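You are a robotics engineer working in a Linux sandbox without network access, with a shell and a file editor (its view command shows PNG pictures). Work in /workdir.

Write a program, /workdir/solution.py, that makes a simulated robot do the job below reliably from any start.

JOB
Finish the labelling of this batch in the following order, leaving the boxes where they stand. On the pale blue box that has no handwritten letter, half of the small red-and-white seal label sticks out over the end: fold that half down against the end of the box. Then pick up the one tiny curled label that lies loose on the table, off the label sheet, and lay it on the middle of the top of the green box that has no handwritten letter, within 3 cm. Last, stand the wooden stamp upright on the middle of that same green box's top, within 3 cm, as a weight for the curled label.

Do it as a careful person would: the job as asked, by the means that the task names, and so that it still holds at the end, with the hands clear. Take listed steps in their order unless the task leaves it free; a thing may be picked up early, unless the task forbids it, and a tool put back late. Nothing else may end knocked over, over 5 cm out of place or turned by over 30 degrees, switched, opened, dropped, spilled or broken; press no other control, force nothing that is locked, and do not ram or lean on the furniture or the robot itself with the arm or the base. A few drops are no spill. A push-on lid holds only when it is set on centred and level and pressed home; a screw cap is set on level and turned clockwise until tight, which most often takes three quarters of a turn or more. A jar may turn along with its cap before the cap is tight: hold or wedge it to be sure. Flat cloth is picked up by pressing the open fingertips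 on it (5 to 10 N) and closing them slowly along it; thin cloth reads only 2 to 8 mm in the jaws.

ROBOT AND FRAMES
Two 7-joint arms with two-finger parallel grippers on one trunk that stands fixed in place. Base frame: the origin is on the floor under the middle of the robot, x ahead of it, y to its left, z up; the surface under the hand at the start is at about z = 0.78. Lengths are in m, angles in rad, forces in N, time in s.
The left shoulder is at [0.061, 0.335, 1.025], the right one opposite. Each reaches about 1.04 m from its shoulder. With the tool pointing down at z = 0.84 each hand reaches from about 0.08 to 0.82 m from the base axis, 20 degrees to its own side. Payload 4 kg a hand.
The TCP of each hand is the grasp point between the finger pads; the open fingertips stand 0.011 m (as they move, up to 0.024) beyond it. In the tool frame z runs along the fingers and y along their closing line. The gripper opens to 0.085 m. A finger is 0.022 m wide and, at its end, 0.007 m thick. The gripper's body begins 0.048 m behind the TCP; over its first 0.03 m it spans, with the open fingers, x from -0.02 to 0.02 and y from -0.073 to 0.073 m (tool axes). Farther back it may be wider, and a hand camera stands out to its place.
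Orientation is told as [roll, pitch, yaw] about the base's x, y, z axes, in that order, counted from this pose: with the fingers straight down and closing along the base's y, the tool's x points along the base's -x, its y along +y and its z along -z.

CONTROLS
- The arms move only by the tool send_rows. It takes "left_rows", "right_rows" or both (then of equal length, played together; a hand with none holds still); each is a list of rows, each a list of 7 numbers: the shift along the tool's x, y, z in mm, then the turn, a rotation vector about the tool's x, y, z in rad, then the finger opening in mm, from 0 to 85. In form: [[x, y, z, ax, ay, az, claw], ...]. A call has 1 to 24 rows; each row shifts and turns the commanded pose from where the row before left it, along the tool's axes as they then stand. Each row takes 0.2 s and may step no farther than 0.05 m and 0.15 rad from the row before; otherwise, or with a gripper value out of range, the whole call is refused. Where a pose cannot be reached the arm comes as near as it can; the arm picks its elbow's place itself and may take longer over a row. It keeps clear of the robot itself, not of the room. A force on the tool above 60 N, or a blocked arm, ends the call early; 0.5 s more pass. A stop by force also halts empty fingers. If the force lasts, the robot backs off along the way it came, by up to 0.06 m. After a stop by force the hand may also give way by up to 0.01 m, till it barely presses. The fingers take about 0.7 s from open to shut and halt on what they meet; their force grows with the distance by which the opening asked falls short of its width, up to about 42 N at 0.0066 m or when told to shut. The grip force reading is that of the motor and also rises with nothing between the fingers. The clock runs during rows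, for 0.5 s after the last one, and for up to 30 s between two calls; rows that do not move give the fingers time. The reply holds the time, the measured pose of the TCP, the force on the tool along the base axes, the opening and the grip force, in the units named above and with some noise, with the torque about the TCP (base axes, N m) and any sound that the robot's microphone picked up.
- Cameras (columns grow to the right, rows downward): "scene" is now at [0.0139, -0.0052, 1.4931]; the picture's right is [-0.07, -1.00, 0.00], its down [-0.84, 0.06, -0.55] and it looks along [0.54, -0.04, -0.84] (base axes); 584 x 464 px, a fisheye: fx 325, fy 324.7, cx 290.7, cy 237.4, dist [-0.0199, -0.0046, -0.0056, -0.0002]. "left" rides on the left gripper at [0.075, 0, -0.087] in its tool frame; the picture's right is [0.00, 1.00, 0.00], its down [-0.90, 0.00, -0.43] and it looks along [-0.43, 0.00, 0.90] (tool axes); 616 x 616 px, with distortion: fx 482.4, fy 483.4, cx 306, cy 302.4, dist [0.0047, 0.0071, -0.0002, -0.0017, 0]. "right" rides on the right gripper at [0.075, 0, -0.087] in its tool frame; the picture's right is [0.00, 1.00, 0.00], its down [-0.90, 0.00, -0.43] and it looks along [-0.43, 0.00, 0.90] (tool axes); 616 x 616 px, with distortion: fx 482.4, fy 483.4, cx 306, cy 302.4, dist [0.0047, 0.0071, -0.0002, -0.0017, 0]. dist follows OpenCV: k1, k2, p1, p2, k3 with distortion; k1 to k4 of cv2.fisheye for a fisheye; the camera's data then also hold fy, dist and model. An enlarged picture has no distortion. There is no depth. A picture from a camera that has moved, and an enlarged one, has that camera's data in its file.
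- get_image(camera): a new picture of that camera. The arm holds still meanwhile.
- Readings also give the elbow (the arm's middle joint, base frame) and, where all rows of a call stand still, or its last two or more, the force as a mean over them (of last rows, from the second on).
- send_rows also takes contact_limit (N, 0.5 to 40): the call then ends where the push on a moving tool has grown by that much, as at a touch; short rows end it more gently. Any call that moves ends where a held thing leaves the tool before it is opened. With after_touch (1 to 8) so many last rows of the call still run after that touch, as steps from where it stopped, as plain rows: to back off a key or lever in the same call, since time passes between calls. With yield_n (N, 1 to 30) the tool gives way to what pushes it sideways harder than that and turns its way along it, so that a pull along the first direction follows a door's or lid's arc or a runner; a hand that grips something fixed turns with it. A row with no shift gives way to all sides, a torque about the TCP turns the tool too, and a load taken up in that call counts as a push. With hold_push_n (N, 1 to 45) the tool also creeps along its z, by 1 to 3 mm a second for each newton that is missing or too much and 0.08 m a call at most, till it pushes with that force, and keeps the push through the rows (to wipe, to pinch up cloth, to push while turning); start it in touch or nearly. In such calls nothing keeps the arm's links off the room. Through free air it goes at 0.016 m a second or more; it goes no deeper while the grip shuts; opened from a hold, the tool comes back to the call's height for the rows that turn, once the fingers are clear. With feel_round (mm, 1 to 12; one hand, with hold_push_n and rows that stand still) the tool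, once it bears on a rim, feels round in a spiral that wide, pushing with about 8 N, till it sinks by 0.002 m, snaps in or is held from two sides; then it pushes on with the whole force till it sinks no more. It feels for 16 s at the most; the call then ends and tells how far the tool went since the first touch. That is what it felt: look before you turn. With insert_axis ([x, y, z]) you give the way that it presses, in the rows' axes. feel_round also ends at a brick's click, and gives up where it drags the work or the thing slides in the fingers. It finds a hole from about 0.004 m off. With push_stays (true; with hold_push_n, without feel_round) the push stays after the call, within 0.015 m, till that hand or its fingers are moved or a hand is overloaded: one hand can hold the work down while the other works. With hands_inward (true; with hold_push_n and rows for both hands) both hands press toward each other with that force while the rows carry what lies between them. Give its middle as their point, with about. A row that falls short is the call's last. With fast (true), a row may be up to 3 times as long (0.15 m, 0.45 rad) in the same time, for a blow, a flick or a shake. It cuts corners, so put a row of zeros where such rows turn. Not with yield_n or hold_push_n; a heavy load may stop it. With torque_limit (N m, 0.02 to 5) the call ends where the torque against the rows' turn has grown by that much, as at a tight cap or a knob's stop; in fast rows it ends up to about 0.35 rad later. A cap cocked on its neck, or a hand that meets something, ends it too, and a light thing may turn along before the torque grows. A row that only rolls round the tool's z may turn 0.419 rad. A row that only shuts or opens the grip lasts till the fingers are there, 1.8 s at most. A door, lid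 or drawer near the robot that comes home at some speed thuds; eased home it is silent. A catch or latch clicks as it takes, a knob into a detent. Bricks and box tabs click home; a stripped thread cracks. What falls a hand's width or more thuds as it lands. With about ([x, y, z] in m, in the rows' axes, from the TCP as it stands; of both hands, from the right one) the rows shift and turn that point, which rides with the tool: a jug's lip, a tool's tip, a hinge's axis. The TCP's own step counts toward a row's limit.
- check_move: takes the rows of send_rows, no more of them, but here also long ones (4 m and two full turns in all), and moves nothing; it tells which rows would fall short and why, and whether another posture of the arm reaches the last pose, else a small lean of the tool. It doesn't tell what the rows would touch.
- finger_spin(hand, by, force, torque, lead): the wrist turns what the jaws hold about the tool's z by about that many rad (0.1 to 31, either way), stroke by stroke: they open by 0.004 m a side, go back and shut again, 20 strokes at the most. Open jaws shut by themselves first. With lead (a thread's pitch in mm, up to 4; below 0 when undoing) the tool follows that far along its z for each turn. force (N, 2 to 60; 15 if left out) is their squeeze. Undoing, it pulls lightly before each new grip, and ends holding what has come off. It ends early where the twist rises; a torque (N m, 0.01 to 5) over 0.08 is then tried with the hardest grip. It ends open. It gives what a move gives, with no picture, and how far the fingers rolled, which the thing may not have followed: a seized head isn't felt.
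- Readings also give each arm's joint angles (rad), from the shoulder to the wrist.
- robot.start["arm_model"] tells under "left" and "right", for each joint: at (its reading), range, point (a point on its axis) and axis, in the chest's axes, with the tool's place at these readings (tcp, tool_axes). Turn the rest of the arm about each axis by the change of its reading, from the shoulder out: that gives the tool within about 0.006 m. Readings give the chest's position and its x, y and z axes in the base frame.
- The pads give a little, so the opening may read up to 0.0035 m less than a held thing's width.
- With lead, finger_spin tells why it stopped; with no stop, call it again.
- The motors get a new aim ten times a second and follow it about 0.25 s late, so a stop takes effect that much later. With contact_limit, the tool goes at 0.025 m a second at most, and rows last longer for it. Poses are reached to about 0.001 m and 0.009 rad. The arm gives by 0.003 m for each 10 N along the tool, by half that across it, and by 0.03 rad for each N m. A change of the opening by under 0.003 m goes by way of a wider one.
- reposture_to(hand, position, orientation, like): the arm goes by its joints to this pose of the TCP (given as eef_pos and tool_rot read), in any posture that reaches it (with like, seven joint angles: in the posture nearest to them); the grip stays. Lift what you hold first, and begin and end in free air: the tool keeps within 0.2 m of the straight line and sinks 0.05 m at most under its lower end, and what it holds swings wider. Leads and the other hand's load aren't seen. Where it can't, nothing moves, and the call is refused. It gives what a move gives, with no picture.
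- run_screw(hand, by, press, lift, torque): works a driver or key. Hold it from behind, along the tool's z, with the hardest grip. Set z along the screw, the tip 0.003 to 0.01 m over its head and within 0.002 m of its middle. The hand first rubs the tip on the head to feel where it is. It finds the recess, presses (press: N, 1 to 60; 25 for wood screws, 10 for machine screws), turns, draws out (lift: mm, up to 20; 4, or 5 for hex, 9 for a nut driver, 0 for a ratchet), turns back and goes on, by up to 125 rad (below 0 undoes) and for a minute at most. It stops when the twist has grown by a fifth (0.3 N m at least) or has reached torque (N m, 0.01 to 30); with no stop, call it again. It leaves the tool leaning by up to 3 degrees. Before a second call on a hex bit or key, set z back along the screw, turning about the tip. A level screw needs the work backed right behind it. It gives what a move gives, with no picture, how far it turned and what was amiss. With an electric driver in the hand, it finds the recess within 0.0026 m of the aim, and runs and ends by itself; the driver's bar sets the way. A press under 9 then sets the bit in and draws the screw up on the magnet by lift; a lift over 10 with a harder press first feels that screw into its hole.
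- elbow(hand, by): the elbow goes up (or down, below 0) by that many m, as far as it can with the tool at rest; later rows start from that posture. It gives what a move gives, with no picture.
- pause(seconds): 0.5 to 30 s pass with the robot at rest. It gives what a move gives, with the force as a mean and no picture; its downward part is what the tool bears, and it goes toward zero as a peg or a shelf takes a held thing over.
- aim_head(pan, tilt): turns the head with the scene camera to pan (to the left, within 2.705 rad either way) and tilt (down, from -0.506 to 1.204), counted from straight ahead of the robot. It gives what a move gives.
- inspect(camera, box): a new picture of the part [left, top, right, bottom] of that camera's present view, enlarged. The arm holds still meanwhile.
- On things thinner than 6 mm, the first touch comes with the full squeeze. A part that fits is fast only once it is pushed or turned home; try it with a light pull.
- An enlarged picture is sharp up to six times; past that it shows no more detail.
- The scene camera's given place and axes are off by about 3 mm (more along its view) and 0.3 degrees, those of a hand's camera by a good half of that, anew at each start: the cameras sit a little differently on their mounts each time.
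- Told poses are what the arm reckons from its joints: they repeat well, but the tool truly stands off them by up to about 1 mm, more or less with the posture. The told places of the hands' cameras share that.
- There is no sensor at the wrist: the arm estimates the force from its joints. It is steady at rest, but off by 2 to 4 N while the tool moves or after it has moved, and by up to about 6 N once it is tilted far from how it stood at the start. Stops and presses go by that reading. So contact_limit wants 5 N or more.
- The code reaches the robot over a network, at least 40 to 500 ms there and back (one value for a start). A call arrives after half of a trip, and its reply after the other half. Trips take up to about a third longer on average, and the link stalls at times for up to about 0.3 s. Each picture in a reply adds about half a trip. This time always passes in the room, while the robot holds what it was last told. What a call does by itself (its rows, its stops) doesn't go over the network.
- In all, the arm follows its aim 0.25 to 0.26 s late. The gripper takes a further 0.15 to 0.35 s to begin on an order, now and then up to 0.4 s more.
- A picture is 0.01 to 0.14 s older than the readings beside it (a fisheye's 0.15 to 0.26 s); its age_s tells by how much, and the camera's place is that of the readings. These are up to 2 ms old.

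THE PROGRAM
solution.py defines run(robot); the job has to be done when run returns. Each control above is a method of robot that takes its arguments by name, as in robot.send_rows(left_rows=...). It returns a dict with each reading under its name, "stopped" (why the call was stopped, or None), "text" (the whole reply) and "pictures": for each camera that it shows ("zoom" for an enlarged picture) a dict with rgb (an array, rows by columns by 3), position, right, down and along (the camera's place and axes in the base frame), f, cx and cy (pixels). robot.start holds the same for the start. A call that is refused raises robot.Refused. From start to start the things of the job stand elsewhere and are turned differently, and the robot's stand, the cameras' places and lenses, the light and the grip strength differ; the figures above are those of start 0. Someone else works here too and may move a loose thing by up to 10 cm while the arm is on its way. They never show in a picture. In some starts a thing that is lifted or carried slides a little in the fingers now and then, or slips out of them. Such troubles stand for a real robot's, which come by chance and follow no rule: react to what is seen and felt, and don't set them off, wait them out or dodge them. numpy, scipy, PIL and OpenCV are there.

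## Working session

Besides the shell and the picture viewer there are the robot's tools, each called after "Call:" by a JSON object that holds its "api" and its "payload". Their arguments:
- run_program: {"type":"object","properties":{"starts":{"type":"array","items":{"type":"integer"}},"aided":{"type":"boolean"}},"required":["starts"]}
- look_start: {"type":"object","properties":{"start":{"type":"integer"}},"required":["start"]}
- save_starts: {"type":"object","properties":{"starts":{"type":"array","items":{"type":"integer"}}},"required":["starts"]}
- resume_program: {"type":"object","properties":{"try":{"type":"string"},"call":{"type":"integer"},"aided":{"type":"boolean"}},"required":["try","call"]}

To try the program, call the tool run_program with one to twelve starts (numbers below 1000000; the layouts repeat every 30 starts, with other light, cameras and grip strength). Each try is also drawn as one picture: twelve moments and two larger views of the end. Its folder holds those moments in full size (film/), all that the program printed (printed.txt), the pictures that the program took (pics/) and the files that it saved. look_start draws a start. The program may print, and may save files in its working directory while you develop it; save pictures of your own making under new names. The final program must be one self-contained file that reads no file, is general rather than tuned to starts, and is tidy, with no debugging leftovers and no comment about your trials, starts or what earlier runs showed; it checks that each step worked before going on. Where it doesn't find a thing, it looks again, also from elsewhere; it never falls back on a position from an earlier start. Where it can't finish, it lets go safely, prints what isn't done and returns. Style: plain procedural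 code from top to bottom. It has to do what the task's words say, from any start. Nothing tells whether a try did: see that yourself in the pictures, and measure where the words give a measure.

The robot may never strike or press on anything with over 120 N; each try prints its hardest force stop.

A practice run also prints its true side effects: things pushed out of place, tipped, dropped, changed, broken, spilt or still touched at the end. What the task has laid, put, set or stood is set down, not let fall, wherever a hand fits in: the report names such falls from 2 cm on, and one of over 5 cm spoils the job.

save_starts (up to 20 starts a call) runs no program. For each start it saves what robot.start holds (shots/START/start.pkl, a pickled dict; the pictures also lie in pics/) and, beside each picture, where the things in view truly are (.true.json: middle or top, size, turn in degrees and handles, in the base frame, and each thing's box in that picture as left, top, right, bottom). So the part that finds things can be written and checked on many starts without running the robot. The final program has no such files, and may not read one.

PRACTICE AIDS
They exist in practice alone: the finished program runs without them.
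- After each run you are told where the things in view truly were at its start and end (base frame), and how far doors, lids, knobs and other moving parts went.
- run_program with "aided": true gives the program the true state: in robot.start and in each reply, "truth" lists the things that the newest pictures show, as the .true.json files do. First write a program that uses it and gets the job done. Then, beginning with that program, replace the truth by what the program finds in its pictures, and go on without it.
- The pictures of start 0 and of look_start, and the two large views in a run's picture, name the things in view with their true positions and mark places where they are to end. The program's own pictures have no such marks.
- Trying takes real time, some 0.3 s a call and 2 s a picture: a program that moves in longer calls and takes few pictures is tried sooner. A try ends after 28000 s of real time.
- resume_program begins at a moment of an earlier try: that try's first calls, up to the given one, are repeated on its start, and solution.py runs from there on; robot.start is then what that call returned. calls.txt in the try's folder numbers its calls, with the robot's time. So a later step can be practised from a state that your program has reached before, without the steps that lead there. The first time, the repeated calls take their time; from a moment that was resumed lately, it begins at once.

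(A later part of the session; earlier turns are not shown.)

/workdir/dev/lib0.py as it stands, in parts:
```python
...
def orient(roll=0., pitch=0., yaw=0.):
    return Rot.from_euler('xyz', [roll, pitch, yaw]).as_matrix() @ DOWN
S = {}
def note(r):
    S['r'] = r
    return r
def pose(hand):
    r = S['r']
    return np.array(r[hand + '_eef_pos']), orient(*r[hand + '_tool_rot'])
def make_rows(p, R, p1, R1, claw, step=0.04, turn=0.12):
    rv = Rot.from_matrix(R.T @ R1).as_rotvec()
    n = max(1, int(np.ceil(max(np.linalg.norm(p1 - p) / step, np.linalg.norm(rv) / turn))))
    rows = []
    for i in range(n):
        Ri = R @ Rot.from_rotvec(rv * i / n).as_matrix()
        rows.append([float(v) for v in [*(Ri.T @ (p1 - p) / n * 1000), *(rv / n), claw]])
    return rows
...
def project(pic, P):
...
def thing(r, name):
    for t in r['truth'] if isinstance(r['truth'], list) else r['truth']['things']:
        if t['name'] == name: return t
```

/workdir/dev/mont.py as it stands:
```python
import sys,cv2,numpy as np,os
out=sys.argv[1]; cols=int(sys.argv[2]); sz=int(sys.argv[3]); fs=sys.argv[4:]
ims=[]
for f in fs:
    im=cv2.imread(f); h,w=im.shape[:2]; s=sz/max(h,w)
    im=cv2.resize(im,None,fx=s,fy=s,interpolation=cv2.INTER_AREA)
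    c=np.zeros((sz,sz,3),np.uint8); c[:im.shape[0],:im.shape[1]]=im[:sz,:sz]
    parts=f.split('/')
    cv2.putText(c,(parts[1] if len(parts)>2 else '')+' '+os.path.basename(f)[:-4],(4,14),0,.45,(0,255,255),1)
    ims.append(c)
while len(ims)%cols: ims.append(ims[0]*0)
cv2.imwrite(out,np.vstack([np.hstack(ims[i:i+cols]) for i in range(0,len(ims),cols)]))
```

View /workdir/v/a.png

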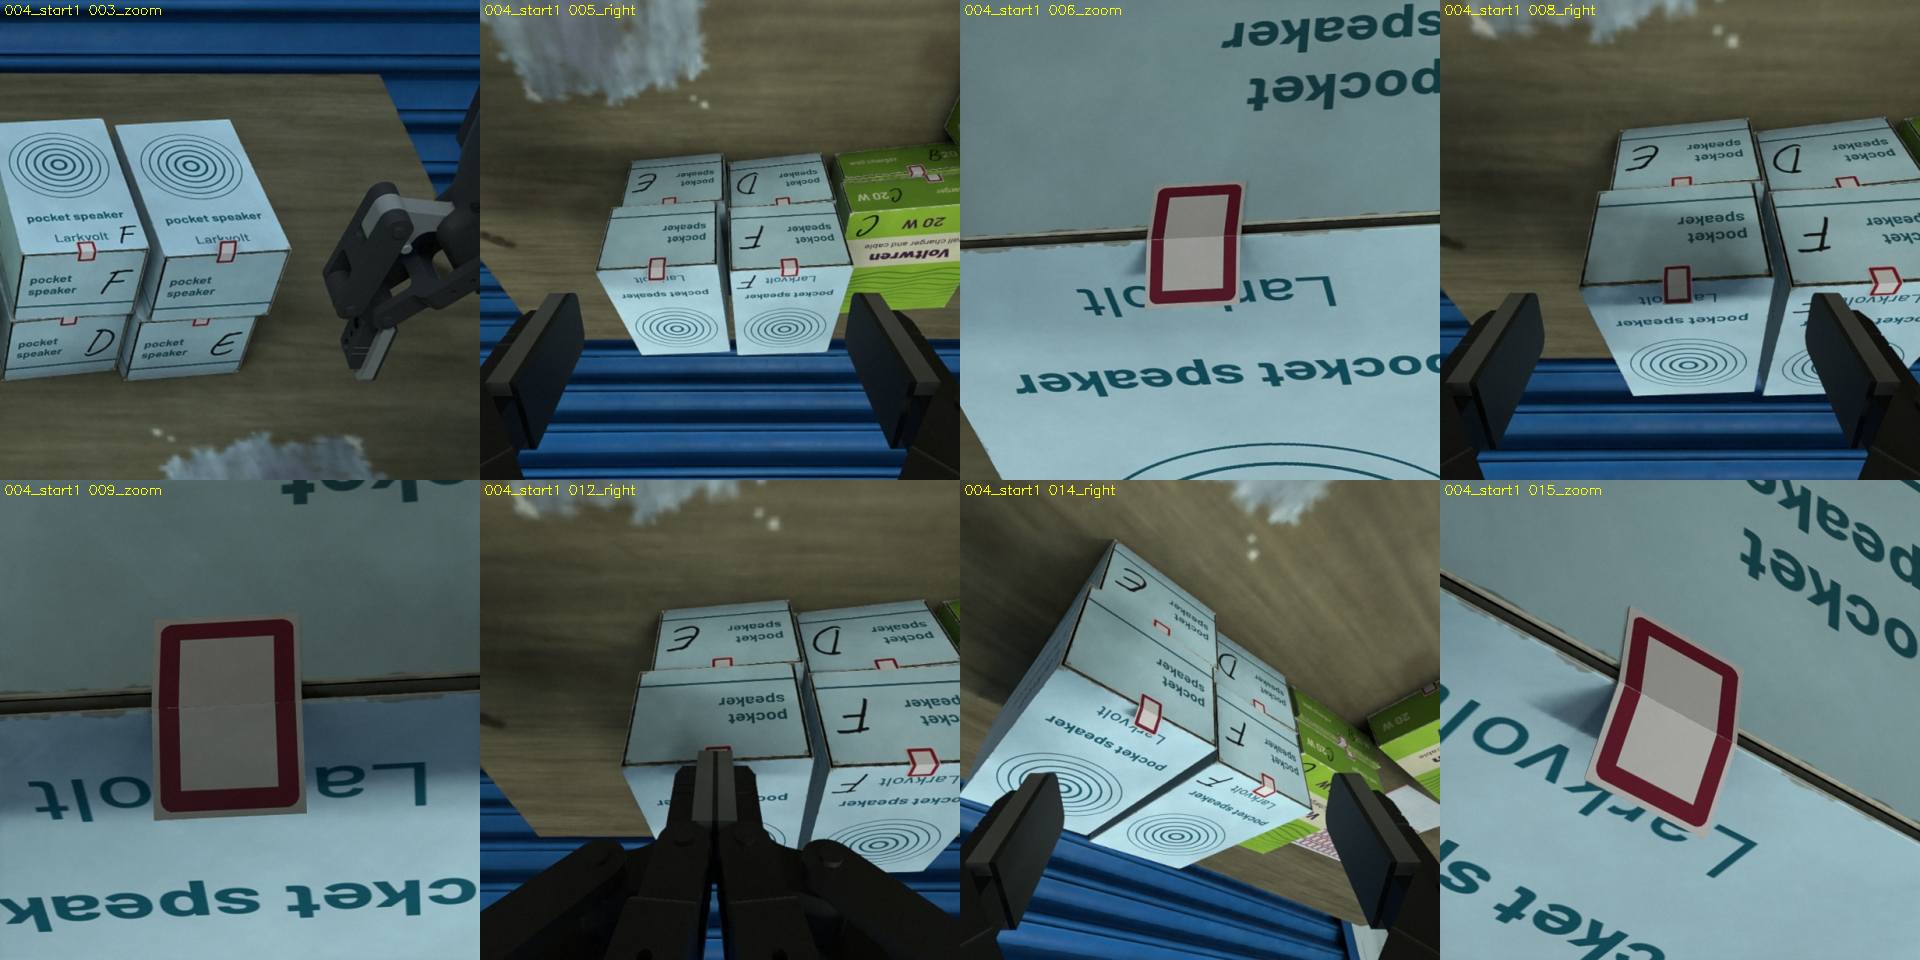

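View /workdir/v/b.png

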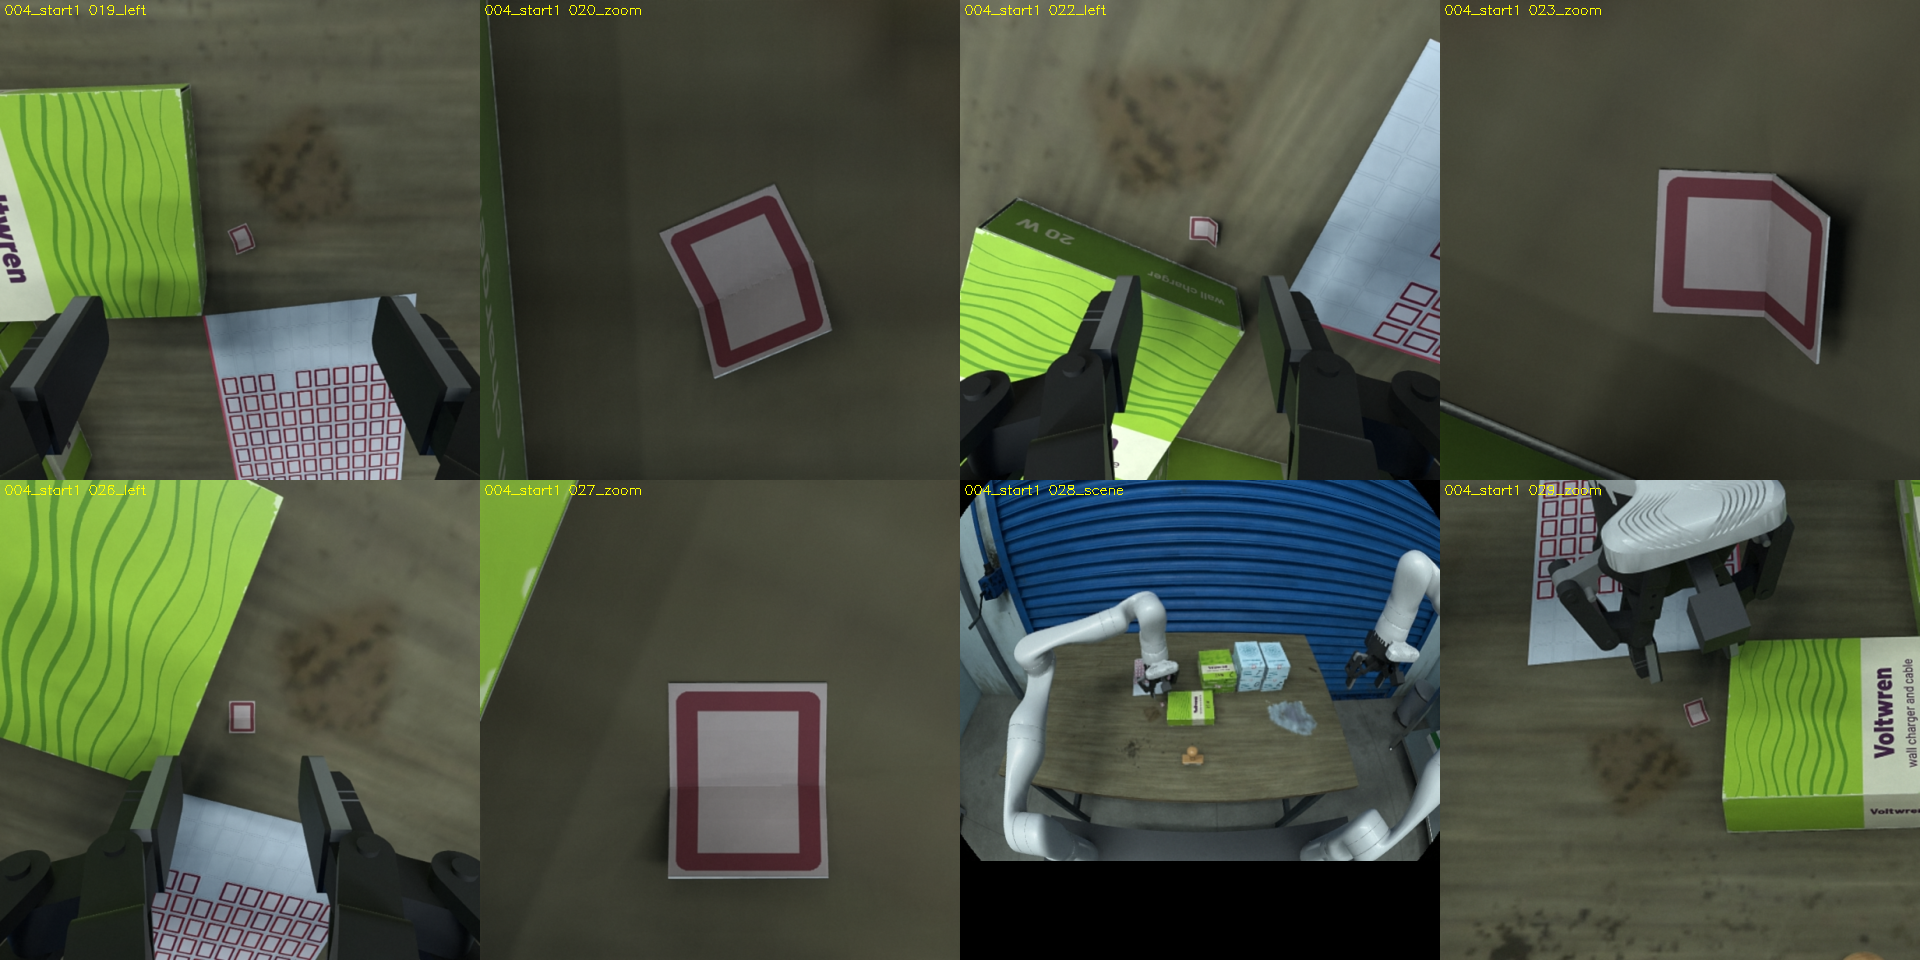

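```bash
cd /workdir; cat > dev/lib1.py <<'E'
C = {}
def sync(hand):
    C[hand] = pose(hand)
def go(robot, hand, p1, R1, claw, step=0.04, turn=0.12, settle=0, **kw):
    if hand not in C: sync(hand)
    p, R = C[hand]
    p1 = np.array(p1, float)
    rows = make_rows(p, R, p1, R1, claw, step, turn) + [[0, 0, 0, 0, 0, 0, claw]] * settle
    for i in range(0, len(rows), 24):
        r = note(robot.send_rows(**{hand + '_rows': rows[i:i + 24]}, **kw))
        if r['stopped']: break
    C[hand] = (p1, R1)
    if r['stopped'] or 'hold_push_n' in kw: sync(hand)
    p, R = pose(hand)
    print(hand, 't', r['time_s'], 'at', p, 'err', np.round((p - p1) * 1000, 1), np.round(Rot.from_matrix(R1.T @ R).as_rotvec(), 3), 'F', r[hand + '_wrist_force'], 'w', r[hand + '_grip_width'], r[hand + '_grip_force'], r['stopped'])
    extra = [l for l in r['text'].split('\n') if not l.startswith(('time_s', 'left_', 'right_', 'chest', 'head', 'left joints', 'right joints'))]
    if extra: print('   ', extra)
    return r
def show(robot, cam, P, half, names):
    pic = robot.get_image(camera=cam)['pictures'][cam]
    u, v = project(pic, P)
    r = robot.inspect(camera=cam, box=[int(u - half), int(v - half), int(u + half), int(v + half)])
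    for n in names:
        t = thing(r, n)
        print('   T', n, t and {k: t[k] for k in ('centre', 'now', 'yaw', 'tilt') if k in t})
E
cat > dev/e2.py <<'E'
def run(robot):
    r = note(robot.start)
    g = np.array(thing(r, 'face of the half-sealed charger box')['top'])
    lab = np.array(thing(r, 'curled stray label')['centre'])
    seal = np.array([g[0] + .09, g[1] - .301, .903])
    st = np.array(thing(r, 'rubber stamp')['centre'])
    N = ['seal end of the loosely sealed speaker box', 'loosely sealed speaker box']
    R = orient(0, -0.45, 0.087)
    f = np.array([np.cos(.087), np.sin(.087), 0]); up = np.array([0, 0, 1.])
    edge = R @ [0.011, 0, 0.024]
    go(robot, 'right', seal - .04 * f + .04 * up - edge, R, 0)
    go(robot, 'right', seal - .02 * f + .003 * up - edge, R, 0, settle=2)
    show(robot, 'right', seal, 80, N)
    go(robot, 'right', seal + .005 * f + .003 * up - edge, R, 0, step=.004, settle=2)
    show(robot, 'right', seal, 80, N)
    show(robot, 'scene', seal, 25, N)
    go(robot, 'right', seal + .005 * f - .004 * up - edge, R, 0, step=.001, contact_limit=5)
    note(robot.pause(seconds=1.)); print(pose('right')[0] + edge - seal, S['r']['right_wrist_force'])
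    show(robot, 'right', seal, 80, N)
    go(robot, 'right', seal - .02 * f + .05 * up - edge, R, 0, step=.02)
    show(robot, 'right', seal, 80, N)
    robot.pause(seconds=10)
    show(robot, 'right', seal, 80, N)
    go(robot, 'right', [.4, -.4, 1.1], orient(0, 0, 0), 85)
    N = ['curled stray label', 'curled stray label end']
    R = orient(0, 0, np.radians(115 - 180))
    d = np.array([np.cos(np.radians(25)), np.sin(np.radians(25)), 0])
    hinge = lab + .0045 * d
    go(robot, 'left', hinge + .1 * up, R, 28)
    go(robot, 'left', hinge + .034 * up, R, 28, settle=2)
    show(robot, 'left', hinge, 80, N)
    go(robot, 'left', hinge + .02 * up, R, 28, step=.002, contact_limit=5)
    note(robot.pause(seconds=.5)); print(pose('left')[0], S['r']['left_wrist_force'])
    z = pose('left')[0][2]
    show(robot, 'left', hinge, 80, N)
    p = np.array([hinge[0], hinge[1], z + .002])
    go(robot, 'left', p, R, 28, settle=2)
    for w in (20, 14, 9, 5, 0):
        go(robot, 'left', p, R, w, settle=2)
        show(robot, 'left', hinge, 80, N)
    go(robot, 'left', p + .07 * up, R, 0, step=.01)
    show(robot, 'left', hinge + .07 * up, 80, N)
    go(robot, 'left', g + .058 * up, R, 0, step=.02)
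    show(robot, 'left', g + .034 * up, 80, N)
    go(robot, 'left', g + .027 * up, R, 0, step=.005, settle=2)
    show(robot, 'left', g, 80, N)
    go(robot, 'left', g + .027 * up, R, 10, settle=3)
    show(robot, 'left', g, 80, N)
    go(robot, 'left', g + .027 * up, R, 30, settle=3)
    show(robot, 'left', g, 80, N)
    go(robot, 'left', g + .08 * up, R, 30, step=.01)
    show(robot, 'left', g, 80, N)
E
cat dev/lib0.py dev/lib1.py dev/e2.py > solution.py
```

```text
(no output)
```

Call:
{"api": "run_program", "payload": {"starts": [1], "aided": true}}

```text
start 1: the program ran to its end; ended at 61 s after 62 calls; force stops 0; side effects: none; picture: runs/005_start1/film.png
truly, at the start (base frame, m): seal end of the loosely sealed speaker box middle [0.657, -0.271, 0.907], turned to 22.0 degrees (shut 0.0, open 90.0); curled stray label middle [0.588, 0.128, 0.78], turned 115.0 degrees; face of the half-sealed charger box top [0.566, 0.03, 0.816], turned 2.0 degrees; rubber stamp middle [0.377, 0.02, 0.819], turned -90.0 degrees; seal label middle [0.655, -0.271, 0.899], turned 95.0 degrees; flap of the loosely sealed speaker box middle [0.657, -0.272, 0.874], turned to -0.0 degrees (shut 0.0, open 70.0); seal label middle [0.657, -0.182, 0.899], turned 94.0 degrees; seal end of the sealed speaker box marked f middle [0.661, -0.182, 0.903], turned to 90.0 degrees (shut 0.0, open 90.0); seal label middle [0.657, -0.269, 0.837], turned 96.0 degrees; flap of the sealed speaker box marked f middle [0.658, -0.181, 0.874], turned to -0.0 degrees (shut 0.0, open 70.0); flap of the sealed speaker box marked e middle [0.658, -0.266, 0.812], turned to 0.0 degrees (shut 0.0, open 70.0); seal label middle [0.657, -0.179, 0.837], turned 97.0 degrees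; loosely sealed speaker box middle [0.722, -0.266, 0.872], turned -85.0 degrees; pocket speaker middle [0.728, -0.266, 0.867], turned -85.0 degrees; flap of the sealed speaker box marked d middle [0.659, -0.18, 0.812], turned to 0.0 degrees (shut 0.0, open 70.0); rear flap of the half-sealed charger box middle [0.563, 0.104, 0.796], turned to 0.0 degrees (shut 0.0, open 70.0)
truly, at the end (base frame, m): seal end of the loosely sealed speaker box middle [0.66, -0.271, 0.903], turned to 90.2 degrees (shut 0.0, open 90.0); curled stray label middle [0.588, 0.128, 0.78], turned 115.0 degrees; face of the half-sealed charger box top [0.566, 0.03, 0.816], turned 2.0 degrees; rubber stamp middle [0.377, 0.02, 0.819], turned -90.0 degrees; half-sealed charger box middle [0.566, 0.03, 0.798], turned 2.0 degrees; rear flap of the half-sealed charger box middle [0.563, 0.104, 0.796], turned to 0.0 degrees (shut 0.0, open 70.0); seal label middle [0.648, -0.058, 0.82], turned -83.0 degrees; flap of the sealed charger box marked c middle [0.652, -0.072, 0.832], turned to 0.0 degrees (shut 0.0, open 70.0); seal end of the sealed charger box marked b middle [0.651, -0.069, 0.816], turned to 90.3 degrees (shut 0.0, open 90.0); seal label middle [0.646, -0.069, 0.811], turned 97.0 degrees; curled stray label end middle [0.594, 0.131, 0.784], turned to -64.0 degrees (shut 0.0, open 90.0); flap of the sealed charger box marked b middle [0.648, -0.069, 0.799], turned to 0.0 degrees (shut 0.0, open 70.0); sealed charger box marked c middle [0.725, -0.063, 0.833], turned -84.0 degrees; sealed charger box marked b middle [0.721, -0.06, 0.798], turned 97.0 degrees; label sheet middle [0.656, 0.175, 0.78], turned -83.0 degrees; card tray middle [0.721, -0.06, 0.796], turned -83.0 degrees
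truly, parts that move: seal end of the loosely sealed speaker box turns from 0 (shut) to 90 (open) degrees: 22 at the start, 22 to 90.5 on the way, 90.2 at the end; flap of the loosely sealed speaker box turns from 0 (shut) to 70 (open) degrees: -0 at the start, -0 to -0 on the way, -0 at the end; seal end of the sealed speaker box marked f turns from 0 (shut) to 90 (open) degrees: 90 at the start, 90 to 90 on the way, 90 at the end; flap of the sealed speaker box marked f turns from 0 (shut) to 70 (open) degrees: -0 at the start, -0 to -0 on the way, -0 at the end; flap of the sealed speaker box marked e turns from 0 (shut) to 70 (open) degrees: 0 at the start, 0 to 0 on the way, 0 at the end; flap of the sealed speaker box marked d turns from 0 (shut) to 70 (open) degrees: 0 at the start, 0 to 0 on the way, 0 at the end; rear flap of the half-sealed charger box turns from 0 (shut) to 70 (open) degrees: 0 at the start, 0 to 0 on the way, 0 at the end; curled stray label end turns from 0 (shut) to 90 (open) degrees: -64 at the start, -64 to -64 on the way, -64 at the end
4], 'now': -64.0}
left t 41.8 at [0.585  0.1295 0.8167] err [-7.1 -0.4  7.3] [-0.004  0.002 -0.045] F [-0.3, 1.6, 0.6] w 0.0091 0.1 None
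   T curled stray label {'centre': [0.588, 0.128, 0.78], 'yaw': 115.0, 'tilt': 0}
   T curled stray label end {'centre': [0.594, 0.131, 0.784], 'now': -64.0}
left t 44.2 at [0.585  0.1295 0.8167] err [-7.1 -0.4  7.3] [-0.004  0.002 -0.045] F [-0.4, 1.3, 0.8] w 0.0053 0.0 None
   T curled stray label {'centre': [0.588, 0.128, 0.78], 'yaw': 115.0, 'tilt': 0}
   T curled stray label end {'centre': [0.594, 0.131, 0.784], 'now': -64.0}
left t 46.2 at [0.585  0.1295 0.8167] err [-7.1 -0.4  7.3] [-0.004  0.002 -0.045] F [-0.8, 0.8, 0.0] w 0.0 24.3 None
   T curled stray label {'centre': [0.588, 0.128, 0.78], 'yaw': 115.0, 'tilt': 0}
   T curled stray label end {'centre': [0.594, 0.131, 0.784], 'now': -64.0}
left t 48.6 at [0.5846 0.1293 0.8868] err [-7.5 -0.6  7.4] [-0.002 -0.002 -0.045] F [0.0, 2.4, -1.1] w 0.0 24.7 None
   T curled stray label {'centre': [0.588, 0.128, 0.78], 'yaw': 115.0, 'tilt': 0}
   T curled stray label end {'centre': [0.594, 0.131, 0.784], 'now': -64.0}
left t 50.8 at [0.5634 0.0286 0.8813] err [-2.6 -1.4  7.3] [-0.004  0.003 -0.045] F [-1.9, 1.8, 1.1] w 0.0 24.4 None
   T curled stray label {'centre': [0.588, 0.128, 0.78], 'yaw': 115.0, 'tilt': 0}
   T curled stray label end {'centre': [0.594, 0.131, 0.784], 'now': -64.0}
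left t 53.6 at [0.5633 0.0285 0.8506] err [-2.7 -1.5  7.6] [-0.004  0.001 -0.045] F [1.0, 1.5, 2.3] w 0.0 24.1 None
   T curled stray label {'centre': [0.588, 0.128, 0.78], 'yaw': 115.0, 'tilt': 0}
   T curled stray label end {'centre': [0.594, 0.131, 0.784], 'now': -64.0}
left t 55.8 at [0.5633 0.0284 0.8507] err [-2.7 -1.6  7.7] [-0.004  0.001 -0.045] F [0.8, 2.0, 2.5] w 0.0101 0.0 None
   T curled stray label {'centre': [0.588, 0.128, 0.78], 'yaw': 115.0, 'tilt': 0}
   T curled stray label end {'centre': [0.594, 0.131, 0.784], 'now': -64.0}
left t 58.0 at [0.5633 0.0284 0.8507] err [-2.7 -1.6  7.7] [-0.004  0.001 -0.045] F [0.2, 1.9, 2.0] w 0.0301 0.1 None
   T curled stray label {'centre': [0.588, 0.128, 0.78], 'yaw': 115.0, 'tilt': 0}
   T curled stray label end {'centre': [0.594, 0.131, 0.784], 'now': -64.0}
left t 60.1 at [0.5628 0.0278 0.9032] err [-3.2 -2.2  7.2] [-0.003  0.    -0.045] F [0.3, 1.6, -0.2] w 0.0301 0.0 None
   T curled stray label {'centre': [0.588, 0.128, 0.78], 'yaw': 115.0, 'tilt': 0}
   T curled stray label end {'centre': [0.594, 0.131, 0.784], 'now': -64.0}
```

```bash
cd /workdir; head -42 runs/005_start1/printed.txt | cut -c1-260; ls runs/005_start1/pics | grep png | tr '\n' ' '
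```

```text
right t 1.6 at [ 0.6153 -0.2739  0.9693] err [-0.3  0.6 -0.1] [ 0.001  0.007 -0.002] F [0.0, -0.1, 0.1] w 0.0 26.7 None
right t 3.0 at [ 0.6352 -0.2726  0.9324] err [-0.3  0.2  0. ] [ 0.002  0.002 -0.   ] F [0.3, 2.8, 0.6] w 0.0 26.3 None
   T seal end of the loosely sealed speaker box None
   T loosely sealed speaker box {'centre': [0.722, -0.266, 0.872], 'yaw': -85.0, 'tilt': 0}
right t 5.8 at [ 0.6609 -0.2709  0.9322] err [ 0.5 -0.3 -0.2] [ 0.002  0.002 -0.   ] F [-0.2, 2.1, 0.5] w 0.0 25.8 None
   T seal end of the loosely sealed speaker box {'centre': [0.66, -0.271, 0.905], 'now': 65.2}
   T loosely sealed speaker box {'centre': [0.722, -0.266, 0.872], 'yaw': -85.0, 'tilt': 0}
   T seal end of the loosely sealed speaker box {'centre': [0.66, -0.271, 0.905], 'now': 65.2}
   T loosely sealed speaker box {'centre': [0.722, -0.266, 0.872], 'yaw': -85.0, 'tilt': 0}
right t 9.0 at [ 0.6611 -0.2706  0.9292] err [0.7 0.  3.8] [ 0.001  0.002 -0.002] F [0.3, -0.3, 3.3] w 0.0 22.7 stopped in row 8 (right hand): the force on the tool changed by as much as was asked; the commanded pose now lies on the row's line, as far along as
    ["stopped in row 8 (right hand): the force on the tool changed by as much as was asked; the commanded pose now lies on the row's line, as far along as the tool got"]
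[ 0.00563223  0.00044642 -0.00019535] [0.4, -0.4, 3.1]
   T seal end of the loosely sealed speaker box {'centre': [0.66, -0.271, 0.903], 'now': 90.5}
   T loosely sealed speaker box {'centre': [0.722, -0.266, 0.872], 'yaw': -85.0, 'tilt': 0}
right t 12.2 at [ 0.6345 -0.2724  0.9793] err [-1.   0.4 -0.1] [ 0.001 -0.     0.   ] F [2.5, -1.2, -0.5] w 0.0 26.0 None
   T seal end of the loosely sealed speaker box {'centre': [0.66, -0.271, 0.903], 'now': 90.2}
   T loosely sealed speaker box {'centre': [0.722, -0.266, 0.872], 'yaw': -85.0, 'tilt': 0}
   T seal end of the loosely sealed speaker box {'centre': [0.66, -0.271, 0.903], 'now': 90.2}
   T loosely sealed speaker box {'centre': [0.722, -0.266, 0.872], 'yaw': -85.0, 'tilt': 0}
right t 25.8 at [ 0.3987 -0.3995  1.0989] err [-1.3  0.5 -1.1] [-0.003 -0.009  0.002] F [1.4, -0.3, 0.3] w 0.0851 0.1 None
left t 29.5 at [0.5848 0.1298 0.8873] err [-7.3 -0.1  7.3] [-0.004  0.    -0.045] F [-0.6, 0.9, 0.8] w 0.0283 0.0 None
    ['left hand out of reach, approached as far as the arm can: row 10 (row 10: joint 6, 7 at its end (1 is at the shoulder); short by 0.01 m and 0.052 rad)']
left t 30.9 at [0.5852 0.1302 0.8218] err [-6.9  0.3  7.8] [-0.004  0.002 -0.045] F [0.1, 0.9, -0.6] w 0.0283 0.1 None
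   T curled stray label {'centre': [0.588, 0.128, 0.78], 'yaw': 115.0, 'tilt': 0}
   T curled stray label end {'centre': [0.594, 0.131, 0.784], 'now': -64.0}
left t 33.5 at [0.5848 0.1296 0.8073] err [-7.3 -0.3  7.3] [-0.004  0.002 -0.045] F [-0.7, 1.6, 0.8] w 0.0283 0.0 None
[0.5848 0.1295 0.8074] [-0.2, 1.3, 1.4]
   T curled stray label {'centre': [0.588, 0.128, 0.78], 'yaw': 115.0, 'tilt': 0}
   T curled stray label end {'centre': [0.594, 0.131, 0.784], 'now': -64.0}
left t 36.2 at [0.585  0.1295 0.8167] err [-7.1 -0.4  7.3] [-0.004  0.002 -0.045] F [0.1, 1.2, 1.1] w 0.0283 0.0 None
left t 37.9 at [0.585  0.1295 0.8167] err [-7.1 -0.4  7.3] [-0.004  0.002 -0.045] F [-0.2, 1.7, 0.7] w 0.0203 0.0 None
   T curled stray label {'centre': [0.588, 0.128, 0.78], 'yaw': 115.0, 'tilt': 0}
   T curled stray label end {'centre': [0.594, 0.131, 0.784], 'now': -64.0}
left t 39.8 at [0.585  0.1295 0.8167] err [-7.1 -0.4  7.3] [-0.004  0.002 -0.045] F [0.1, 1.6, 0.7] w 0.0143 0.2 None
   T curled stray label {'centre': [0.588, 0.128, 0.78], 'yaw': 115.0, 'tilt': 0}
   T curled stray label end {'centre': [0.594, 0.131, 0.784], 'now': -64.0}
left t 41.8 at [0.585  0.1295 0.8167] err [-7.1 -0.4  7.3] [-0.004  0.002 -0.045] F [-0.3, 1.6, 0.6] w 0.0091 0.1 None
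   T curled stray label {'centre': [0.588, 0.128, 0.78], 'yaw': 115.0, 'tilt': 0}
   T curled stray label end {'centre': [0.594, 0.131, 0.784], 'now': -64.0}
left t 44.2 at [0.585  0.1295 0.8167] err [-7.1 -0.4  7.3] [-0.004  0.002 -0.045] F [-0.4, 1.3, 0.8] w 0.0053 0.0 None
   T curled stray label {'centre': [0.588, 0.128, 0.78], 'yaw': 115.0, 'tilt': 0}
   T curled stray label end {'centre': [0.594, 0.131, 0.784], 'now': -64.0}
000_left.png 000_right.png 000_scene.png 003_right.png 004_zoom.png 007_right.png 008_zoom.png 009_scene.png 010_zoom.png 013_right.png 014_zoom.png 017_right.png 018_zoom.png 021_right.png 022_zoom.png 027_left.png 028_zoom.png 032_left.png 033_zoom.png 036_left.png 037_zoom.png 040_left.png 041_zoom.png 043_left.png 044_zoom.png 046_left.png 047_zoom.png 050_left.png 051_zoom.png 053_left.png 054_zoom.png 056_left.png 057_zoom.png 060_left.png 061_zoom.png 063_left.png 064_zoom.png 066_left.png 067_zoom.png 070_left.png 071_zoom.png 
```

```bash
cd /workdir; cat > dev/e3.py <<'E'
def run(robot):
    r = note(robot.start)
    g = np.array(thing(r, 'face of the half-sealed charger box')['top'])
    lab = np.array(thing(r, 'curled stray label')['centre'])
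    up = np.array([0, 0, 1.])
    N = ['curled stray label', 'curled stray label end']
    go(robot, 'right', [.4, -.4, 1.1], orient(0, 0, 0), 85)
    R = orient(0, 0, np.radians(115))
    d = np.array([np.cos(np.radians(25)), np.sin(np.radians(25)), 0])
    hinge = lab + .0045 * d
    go(robot, 'left', hinge + .1 * up, R, 28)
    print(S['r']['left_joint angles'])
    go(robot, 'left', hinge + .034 * up, R, 28, settle=2)
    show(robot, 'left', hinge, 80, N)
    go(robot, 'left', hinge + .02 * up, R, 28, step=.002, contact_limit=5)
    note(robot.pause(seconds=.5)); print(pose('left')[0], S['r']['left_wrist_force'])
    z = pose('left')[0][2]
    p = np.array([hinge[0], hinge[1], z + .0015])
    go(robot, 'left', p, R, 28, settle=2)
    for w in (14, 6, 0):
        go(robot, 'left', p, R, w, settle=2)
        show(robot, 'left', hinge, 80, N)
    go(robot, 'left', p + .07 * up, R, 0, step=.01)
    show(robot, 'left', hinge + .07 * up, 80, N)
    go(robot, 'left', g + .058 * up, R, 0, step=.02)
    show(robot, 'left', g + .034 * up, 80, N)
    go(robot, 'left', g + .027 * up, R, 0, step=.005, settle=2)
    show(robot, 'left', g, 80, N)
    go(robot, 'left', g + .027 * up, R, 10, settle=3)
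    show(robot, 'left', g, 80, N)
    go(robot, 'left', g + .027 * up, R, 30, settle=3)
    show(robot, 'left', g, 80, N)
    go(robot, 'left', g + .08 * up, R, 30, step=.01)
    show(robot, 'left', g, 80, N)
E
cat dev/lib0.py dev/lib1.py dev/e3.py > solution.py
```

```text
(no output)
```

Call:
{"api": "run_program", "payload": {"starts": [1], "aided": true}}

```text
start 1: the program ran to its end; ended at 33 s after 35 calls; force stops 0; side effects: none; picture: runs/006_start1/film.png
truly, at the start (base frame, m): seal end of the loosely sealed speaker box middle [0.657, -0.271, 0.907], turned to 22.0 degrees (shut 0.0, open 90.0); curled stray label middle [0.588, 0.128, 0.78], turned 115.0 degrees; face of the half-sealed charger box top [0.566, 0.03, 0.816], turned 2.0 degrees; rubber stamp middle [0.377, 0.02, 0.819], turned -90.0 degrees; seal label middle [0.655, -0.271, 0.899], turned 95.0 degrees; flap of the loosely sealed speaker box middle [0.657, -0.272, 0.874], turned to -0.0 degrees (shut 0.0, open 70.0); seal label middle [0.657, -0.182, 0.899], turned 94.0 degrees; seal end of the sealed speaker box marked f middle [0.661, -0.182, 0.903], turned to 90.0 degrees (shut 0.0, open 90.0); seal label middle [0.657, -0.269, 0.837], turned 96.0 degrees; flap of the sealed speaker box marked f middle [0.658, -0.181, 0.874], turned to -0.0 degrees (shut 0.0, open 70.0); flap of the sealed speaker box marked e middle [0.658, -0.266, 0.812], turned to 0.0 degrees (shut 0.0, open 70.0); seal label middle [0.657, -0.179, 0.837], turned 97.0 degrees; loosely sealed speaker box middle [0.722, -0.266, 0.872], turned -85.0 degrees; pocket speaker middle [0.728, -0.266, 0.867], turned -85.0 degrees; flap of the sealed speaker box marked d middle [0.659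, -0.18, 0.812], turned to 0.0 degrees (shut 0.0, open 70.0); rear flap of the half-sealed charger box middle [0.563, 0.104, 0.796], turned to 0.0 degrees (shut 0.0, open 70.0)
truly, at the end (base frame, m): seal end of the loosely sealed speaker box middle [0.657, -0.271, 0.907], turned to 22.0 degrees (shut 0.0, open 90.0); curled stray label middle [0.566, 0.03, 0.816], turned 115.0 degrees; face of the half-sealed charger box top [0.566, 0.03, 0.816], turned 2.0 degrees; rubber stamp middle [0.377, 0.02, 0.819], turned -90.0 degrees; curled stray label end middle [0.57, 0.032, 0.82], turned to -88.4 degrees (shut 0.0, open 90.0); half-sealed charger box middle [0.566, 0.03, 0.798], turned 2.0 degrees; flap of the half-sealed charger box middle [0.569, -0.044, 0.797], turned to 0.0 degrees (shut 0.0, open 70.0); flap of the sealed charger box marked c middle [0.652, -0.072, 0.832], turned to 0.0 degrees (shut 0.0, open 70.0); flap of the sealed charger box marked b middle [0.648, -0.069, 0.799], turned to 0.0 degrees (shut 0.0, open 70.0); sealed charger box marked c middle [0.725, -0.063, 0.833], turned -84.0 degrees; sealed charger box marked b middle [0.721, -0.06, 0.798], turned 97.0 degrees; label sheet middle [0.656, 0.175, 0.78], turned -83.0 degrees; card tray middle [0.721, -0.06, 0.796], turned -83.0 degrees; second strip of backing paper middle [0.688, 0.179, 0.78], turned to -4.0 degrees (shut 0.0, open 100.0); flap of the sealed speaker box marked f middle [0.658, -0.181, 0.874], turned to -0.0 degrees (shut 0.0, open 70.0); flap of the sealed speaker box marked d middle [0.659, -0.18, 0.812], turned to 0.0 degrees (shut 0.0, open 70.0)
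truly, parts that move: seal end of the loosely sealed speaker box turns from 0 (shut) to 90 (open) degrees: 22 at the start, 22 to 22 on the way, 22 at the end; flap of the loosely sealed speaker box turns from 0 (shut) to 70 (open) degrees: -0 at the start, -0 to -0 on the way, -0 at the end; seal end of the sealed speaker box marked f turns from 0 (shut) to 90 (open) degrees: 90 at the start, 90 to 90 on the way, 90 at the end; flap of the sealed speaker box marked f turns from 0 (shut) to 70 (open) degrees: -0 at the start, -0 to -0 on the way, -0 at the end; flap of the sealed speaker box marked e turns from 0 (shut) to 70 (open) degrees: 0 at the start, 0 to 0 on the way, 0 at the end; flap of the sealed speaker box marked d turns from 0 (shut) to 70 (open) degrees: 0 at the start, 0 to 0 on the way, 0 at the end; rear flap of the half-sealed charger box turns from 0 (shut) to 70 (open) degrees: 0 at the start, 0 to 0 on the way, 0 at the end; curled stray label end turns from 0 (shut) to 90 (open) degrees: -64 at the start, -90.1 to -64 on the way, -88.4 at the end
he commanded pose now lies on the row's line, as far along as the tool got"]
[0.5923 0.1297 0.8037] [0.9, 2.0, 2.1]
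left t 13.2 at [0.5917 0.1299 0.805 ] err [-0.4 -0.  -0.2] [ 0.007 -0.    -0.003] F [-1.1, 1.0, -0.3] w 0.0283 0.1 None
left t 14.8 at [0.5917 0.13   0.8051] err [-0.4  0.1 -0.1] [ 0.003  0.009 -0.003] F [-1.9, 1.1, 0.3] w 0.0143 0.1 None
   T curled stray label {'centre': [0.588, 0.128, 0.78], 'yaw': 115.0, 'tilt': 0}
   T curled stray label end {'centre': [0.594, 0.131, 0.784], 'now': -64.0}
left t 16.8 at [0.5917 0.13   0.805 ] err [-0.4  0.1 -0.2] [ 0.003  0.009 -0.003] F [-1.6, 1.3, 0.3] w 0.0066 0.0 None
   T curled stray label {'centre': [0.588, 0.128, 0.78], 'yaw': 115.0, 'tilt': 0}
   T curled stray label end {'centre': [0.593, 0.131, 0.784], 'now': -72.4}
left t 18.8 at [0.5918 0.1302 0.8051] err [-0.3  0.3 -0.1] [ 0.003  0.009 -0.003] F [-1.0, 2.5, 0.5] w 0.0003 24.7 None
   T curled stray label None
   T curled stray label end None
left t 21.5 at [0.5915 0.1302 0.8757] err [-0.6  0.3  0.5] [ 0.002  0.004 -0.004] F [0.4, 1.0, 0.1] w 0.0003 25.0 None
   T curled stray label {'centre': [0.588, 0.128, 0.851], 'yaw': 115.0, 'tilt': 2}
   T curled stray label end None
left t 23.7 at [0.5661 0.0305 0.8744] err [0.1 0.5 0.4] [ 0.002  0.002 -0.005] F [-1.4, 1.8, -1.6] w 0.0003 24.4 None
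   T curled stray label {'centre': [0.562, 0.028, 0.85], 'yaw': 115.0, 'tilt': 2}
   T curled stray label end None
left t 26.5 at [0.5657 0.0298 0.8431] err [-0.3 -0.2  0.1] [ 0.002  0.004 -0.004] F [-0.1, 1.3, 1.9] w 0.0003 24.5 None
   T curled stray label {'centre': [0.562, 0.028, 0.818], 'yaw': 115.0, 'tilt': 2}
   T curled stray label end None
left t 28.6 at [0.5658 0.0297 0.8433] err [-0.2 -0.3  0.3] [ 0.002  0.004 -0.004] F [0.3, 0.9, 1.7] w 0.0101 0.1 None
   T curled stray label {'centre': [0.566, 0.03, 0.816], 'yaw': 115.0, 'tilt': 0}
   T curled stray label end {'centre': [0.57, 0.032, 0.82], 'now': -88.4}
left t 30.8 at [0.5658 0.0297 0.8433] err [-0.2 -0.3  0.3] [ 0.002  0.004 -0.004] F [0.4, 0.8, 1.6] w 0.0301 0.1 None
   T curled stray label {'centre': [0.566, 0.03, 0.816], 'yaw': 115.0, 'tilt': 0}
   T curled stray label end {'centre': [0.57, 0.032, 0.82], 'now': -88.4}
left t 33.0 at [0.5653 0.0301 0.8964] err [-0.7  0.1  0.4] [ 0.002  0.004 -0.004] F [-0.9, 1.4, -0.7] w 0.0301 0.1 None
   T curled stray label {'centre': [0.566, 0.03, 0.816], 'yaw': 115.0, 'tilt': 0}
   T curled stray label end {'centre': [0.57, 0.032, 0.82], 'now': -88.4}
```

```bash
cd /workdir; D=$(ls -d runs/* | tail -1); head -28 $D/printed.txt | cut -c1-200; python3 dev/mont.py v/a.png 5 360 $D/pics/*zoom.png
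```

```text
right t 1.4 at [ 0.3999 -0.3997  1.1001] err [-0.1  0.3  0.1] [-0.002 -0.004 -0.   ] F [-0.2, 0.5, -2.2] w 0.0851 0.1 None
left t 6.2 at [0.5916 0.1302 0.8794] err [-0.5  0.3 -0.6] [-0.002 -0.003  0.005] F [-0.1, 2.4, 0.1] w 0.0283 0.0 None
[0.323, 0.757, -0.066, 1.283, 0.052, 1.107, 0.745]
left t 8.3 at [0.5916 0.1307 0.8141] err [-0.5  0.8  0.1] [-0.002 -0.003  0.005] F [-1.0, 0.5, -0.2] w 0.0283 0.1 None
   T curled stray label {'centre': [0.588, 0.128, 0.78], 'yaw': 115.0, 'tilt': 0}
   T curled stray label end {'centre': [0.594, 0.131, 0.784], 'now': -64.0}
left t 10.9 at [0.5922 0.1298 0.8037] err [ 0.1 -0.1  3.7] [-0.002 -0.003  0.005] F [0.6, 2.0, 2.0] w 0.0283 0.1 stopped in row 8 (left hand): the force on the tool changed by as much as was asked; th
    ["stopped in row 8 (left hand): the force on the tool changed by as much as was asked; the commanded pose now lies on the row's line, as far along as the tool got"]
[0.5923 0.1297 0.8037] [0.9, 2.0, 2.1]
left t 13.2 at [0.5917 0.1299 0.805 ] err [-0.4 -0.  -0.2] [ 0.007 -0.    -0.003] F [-1.1, 1.0, -0.3] w 0.0283 0.1 None
left t 14.8 at [0.5917 0.13   0.8051] err [-0.4  0.1 -0.1] [ 0.003  0.009 -0.003] F [-1.9, 1.1, 0.3] w 0.0143 0.1 None
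   T curled stray label {'centre': [0.588, 0.128, 0.78], 'yaw': 115.0, 'tilt': 0}
   T curled stray label end {'centre': [0.594, 0.131, 0.784], 'now': -64.0}
left t 16.8 at [0.5917 0.13   0.805 ] err [-0.4  0.1 -0.2] [ 0.003  0.009 -0.003] F [-1.6, 1.3, 0.3] w 0.0066 0.0 None
   T curled stray label {'centre': [0.588, 0.128, 0.78], 'yaw': 115.0, 'tilt': 0}
   T curled stray label end {'centre': [0.593, 0.131, 0.784], 'now': -72.4}
left t 18.8 at [0.5918 0.1302 0.8051] err [-0.3  0.3 -0.1] [ 0.003  0.009 -0.003] F [-1.0, 2.5, 0.5] w 0.0003 24.7 None
   T curled stray label None
   T curled stray label end None
left t 21.5 at [0.5915 0.1302 0.8757] err [-0.6  0.3  0.5] [ 0.002  0.004 -0.004] F [0.4, 1.0, 0.1] w 0.0003 25.0 None
   T curled stray label {'centre': [0.588, 0.128, 0.851], 'yaw': 115.0, 'tilt': 2}
   T curled stray label end None
left t 23.7 at [0.5661 0.0305 0.8744] err [0.1 0.5 0.4] [ 0.002  0.002 -0.005] F [-1.4, 1.8, -1.6] w 0.0003 24.4 None
   T curled stray label {'centre': [0.562, 0.028, 0.85], 'yaw': 115.0, 'tilt': 2}
   T curled stray label end None
left t 26.5 at [0.5657 0.0298 0.8431] err [-0.3 -0.2  0.1] [ 0.002  0.004 -0.004] F [-0.1, 1.3, 1.9] w 0.0003 24.5 None
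   T curled stray label {'centre': [0.562, 0.028, 0.818], 'yaw': 115.0, 'tilt': 2}
   T curled stray label end None
```

View /workdir/v/a.png

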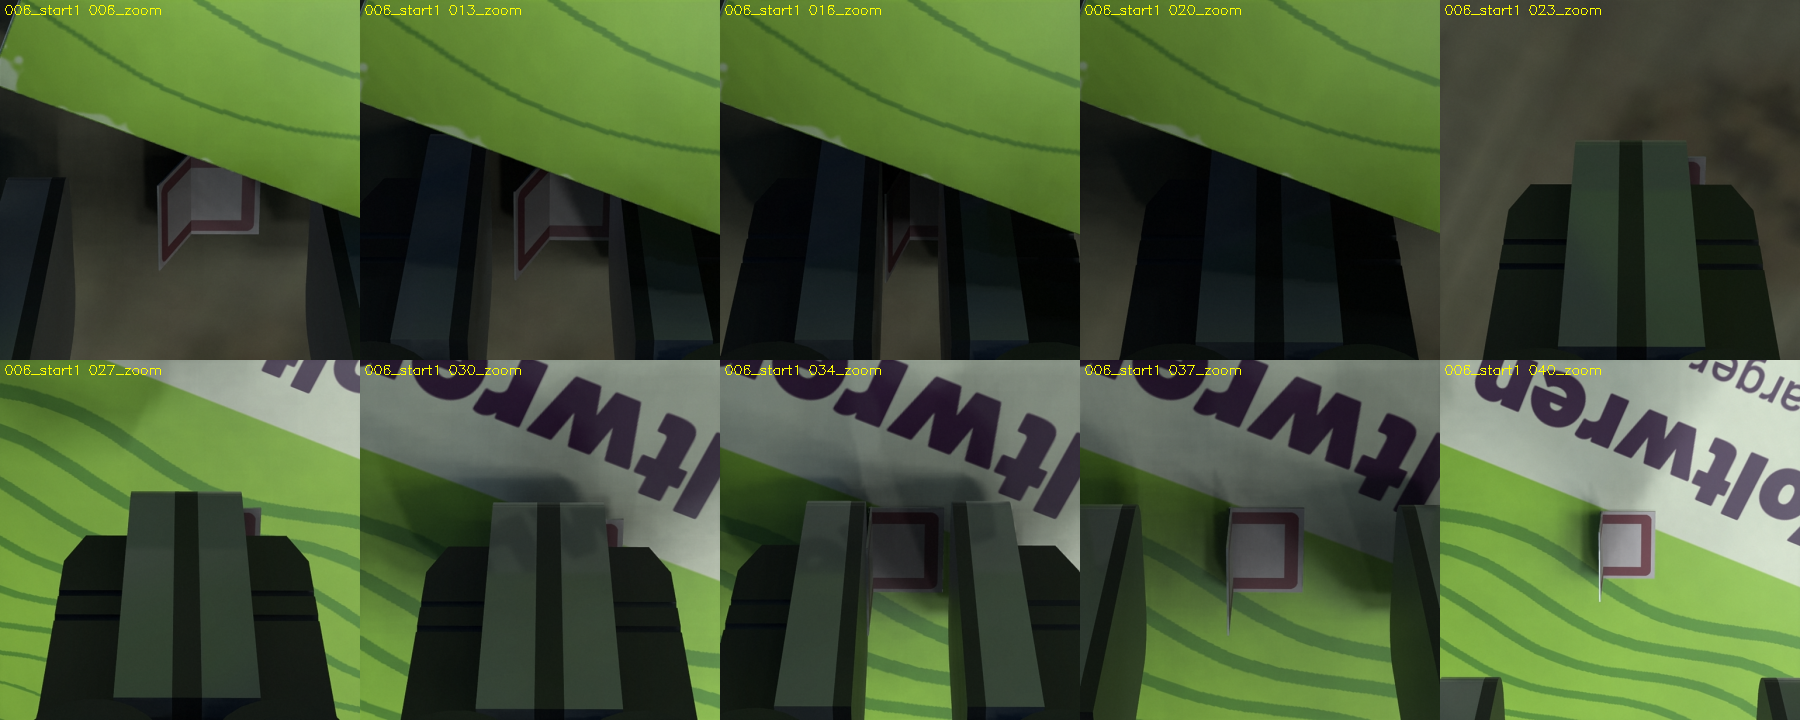

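```bash
cd /workdir; cat > dev/e4.py <<'E'
def run(robot):
    r = note(robot.start)
    g = np.array([.566, .03, .816]); st = np.array([.377, .02, .841])
    up = np.array([0, 0, 1.])
    N = ['curled stray label', 'curled stray label end', 'rubber stamp']
    go(robot, 'left', [.4, .45, 1.1], orient(0, 0, 0), 85)
    R = orient(0, -.3, 0)
    go(robot, 'right', st + [-.03, 0, .12], R, 60)
    show(robot, 'right', st, 150, N)
    show(robot, 'scene', st, 40, N)
    grip = st - .005 * R[:, 2]
    go(robot, 'right', grip - .05 * R[:, 2], R, 60)
    show(robot, 'right', st, 250, N)
    go(robot, 'right', grip, R, 60, step=.015, settle=1)
    go(robot, 'right', grip, R, 0, settle=2)
    show(robot, 'right', st, 250, N)
    go(robot, 'right', grip + .055 * up, R, 0, step=.015)
    top = np.array([.568, .031, grip[2] + .036])
    go(robot, 'right', top + .019 * up, R, 0, step=.02)
    show(robot, 'scene', g, 30, N)
    for h in (.007, .004, .002):
        go(robot, 'right', top + h * up, R, 0, step=.002, contact_limit=6)
        show(robot, 'right', g, 200, N)
    go(robot, 'right', top - .005 * up, R, 0, step=.002, contact_limit=6)
    show(robot, 'right', g, 200, N)
    p, _ = C['right']
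    go(robot, 'right', p, R, 60, settle=3)
    go(robot, 'right', p - .07 * R[:, 2], R, 60, step=.02)
    show(robot, 'right', g, 200, N)
    show(robot, 'scene', g, 30, N)
E
cat dev/lib0.py dev/lib1.py dev/e4.py > solution.py
```

```text
(no output)
```

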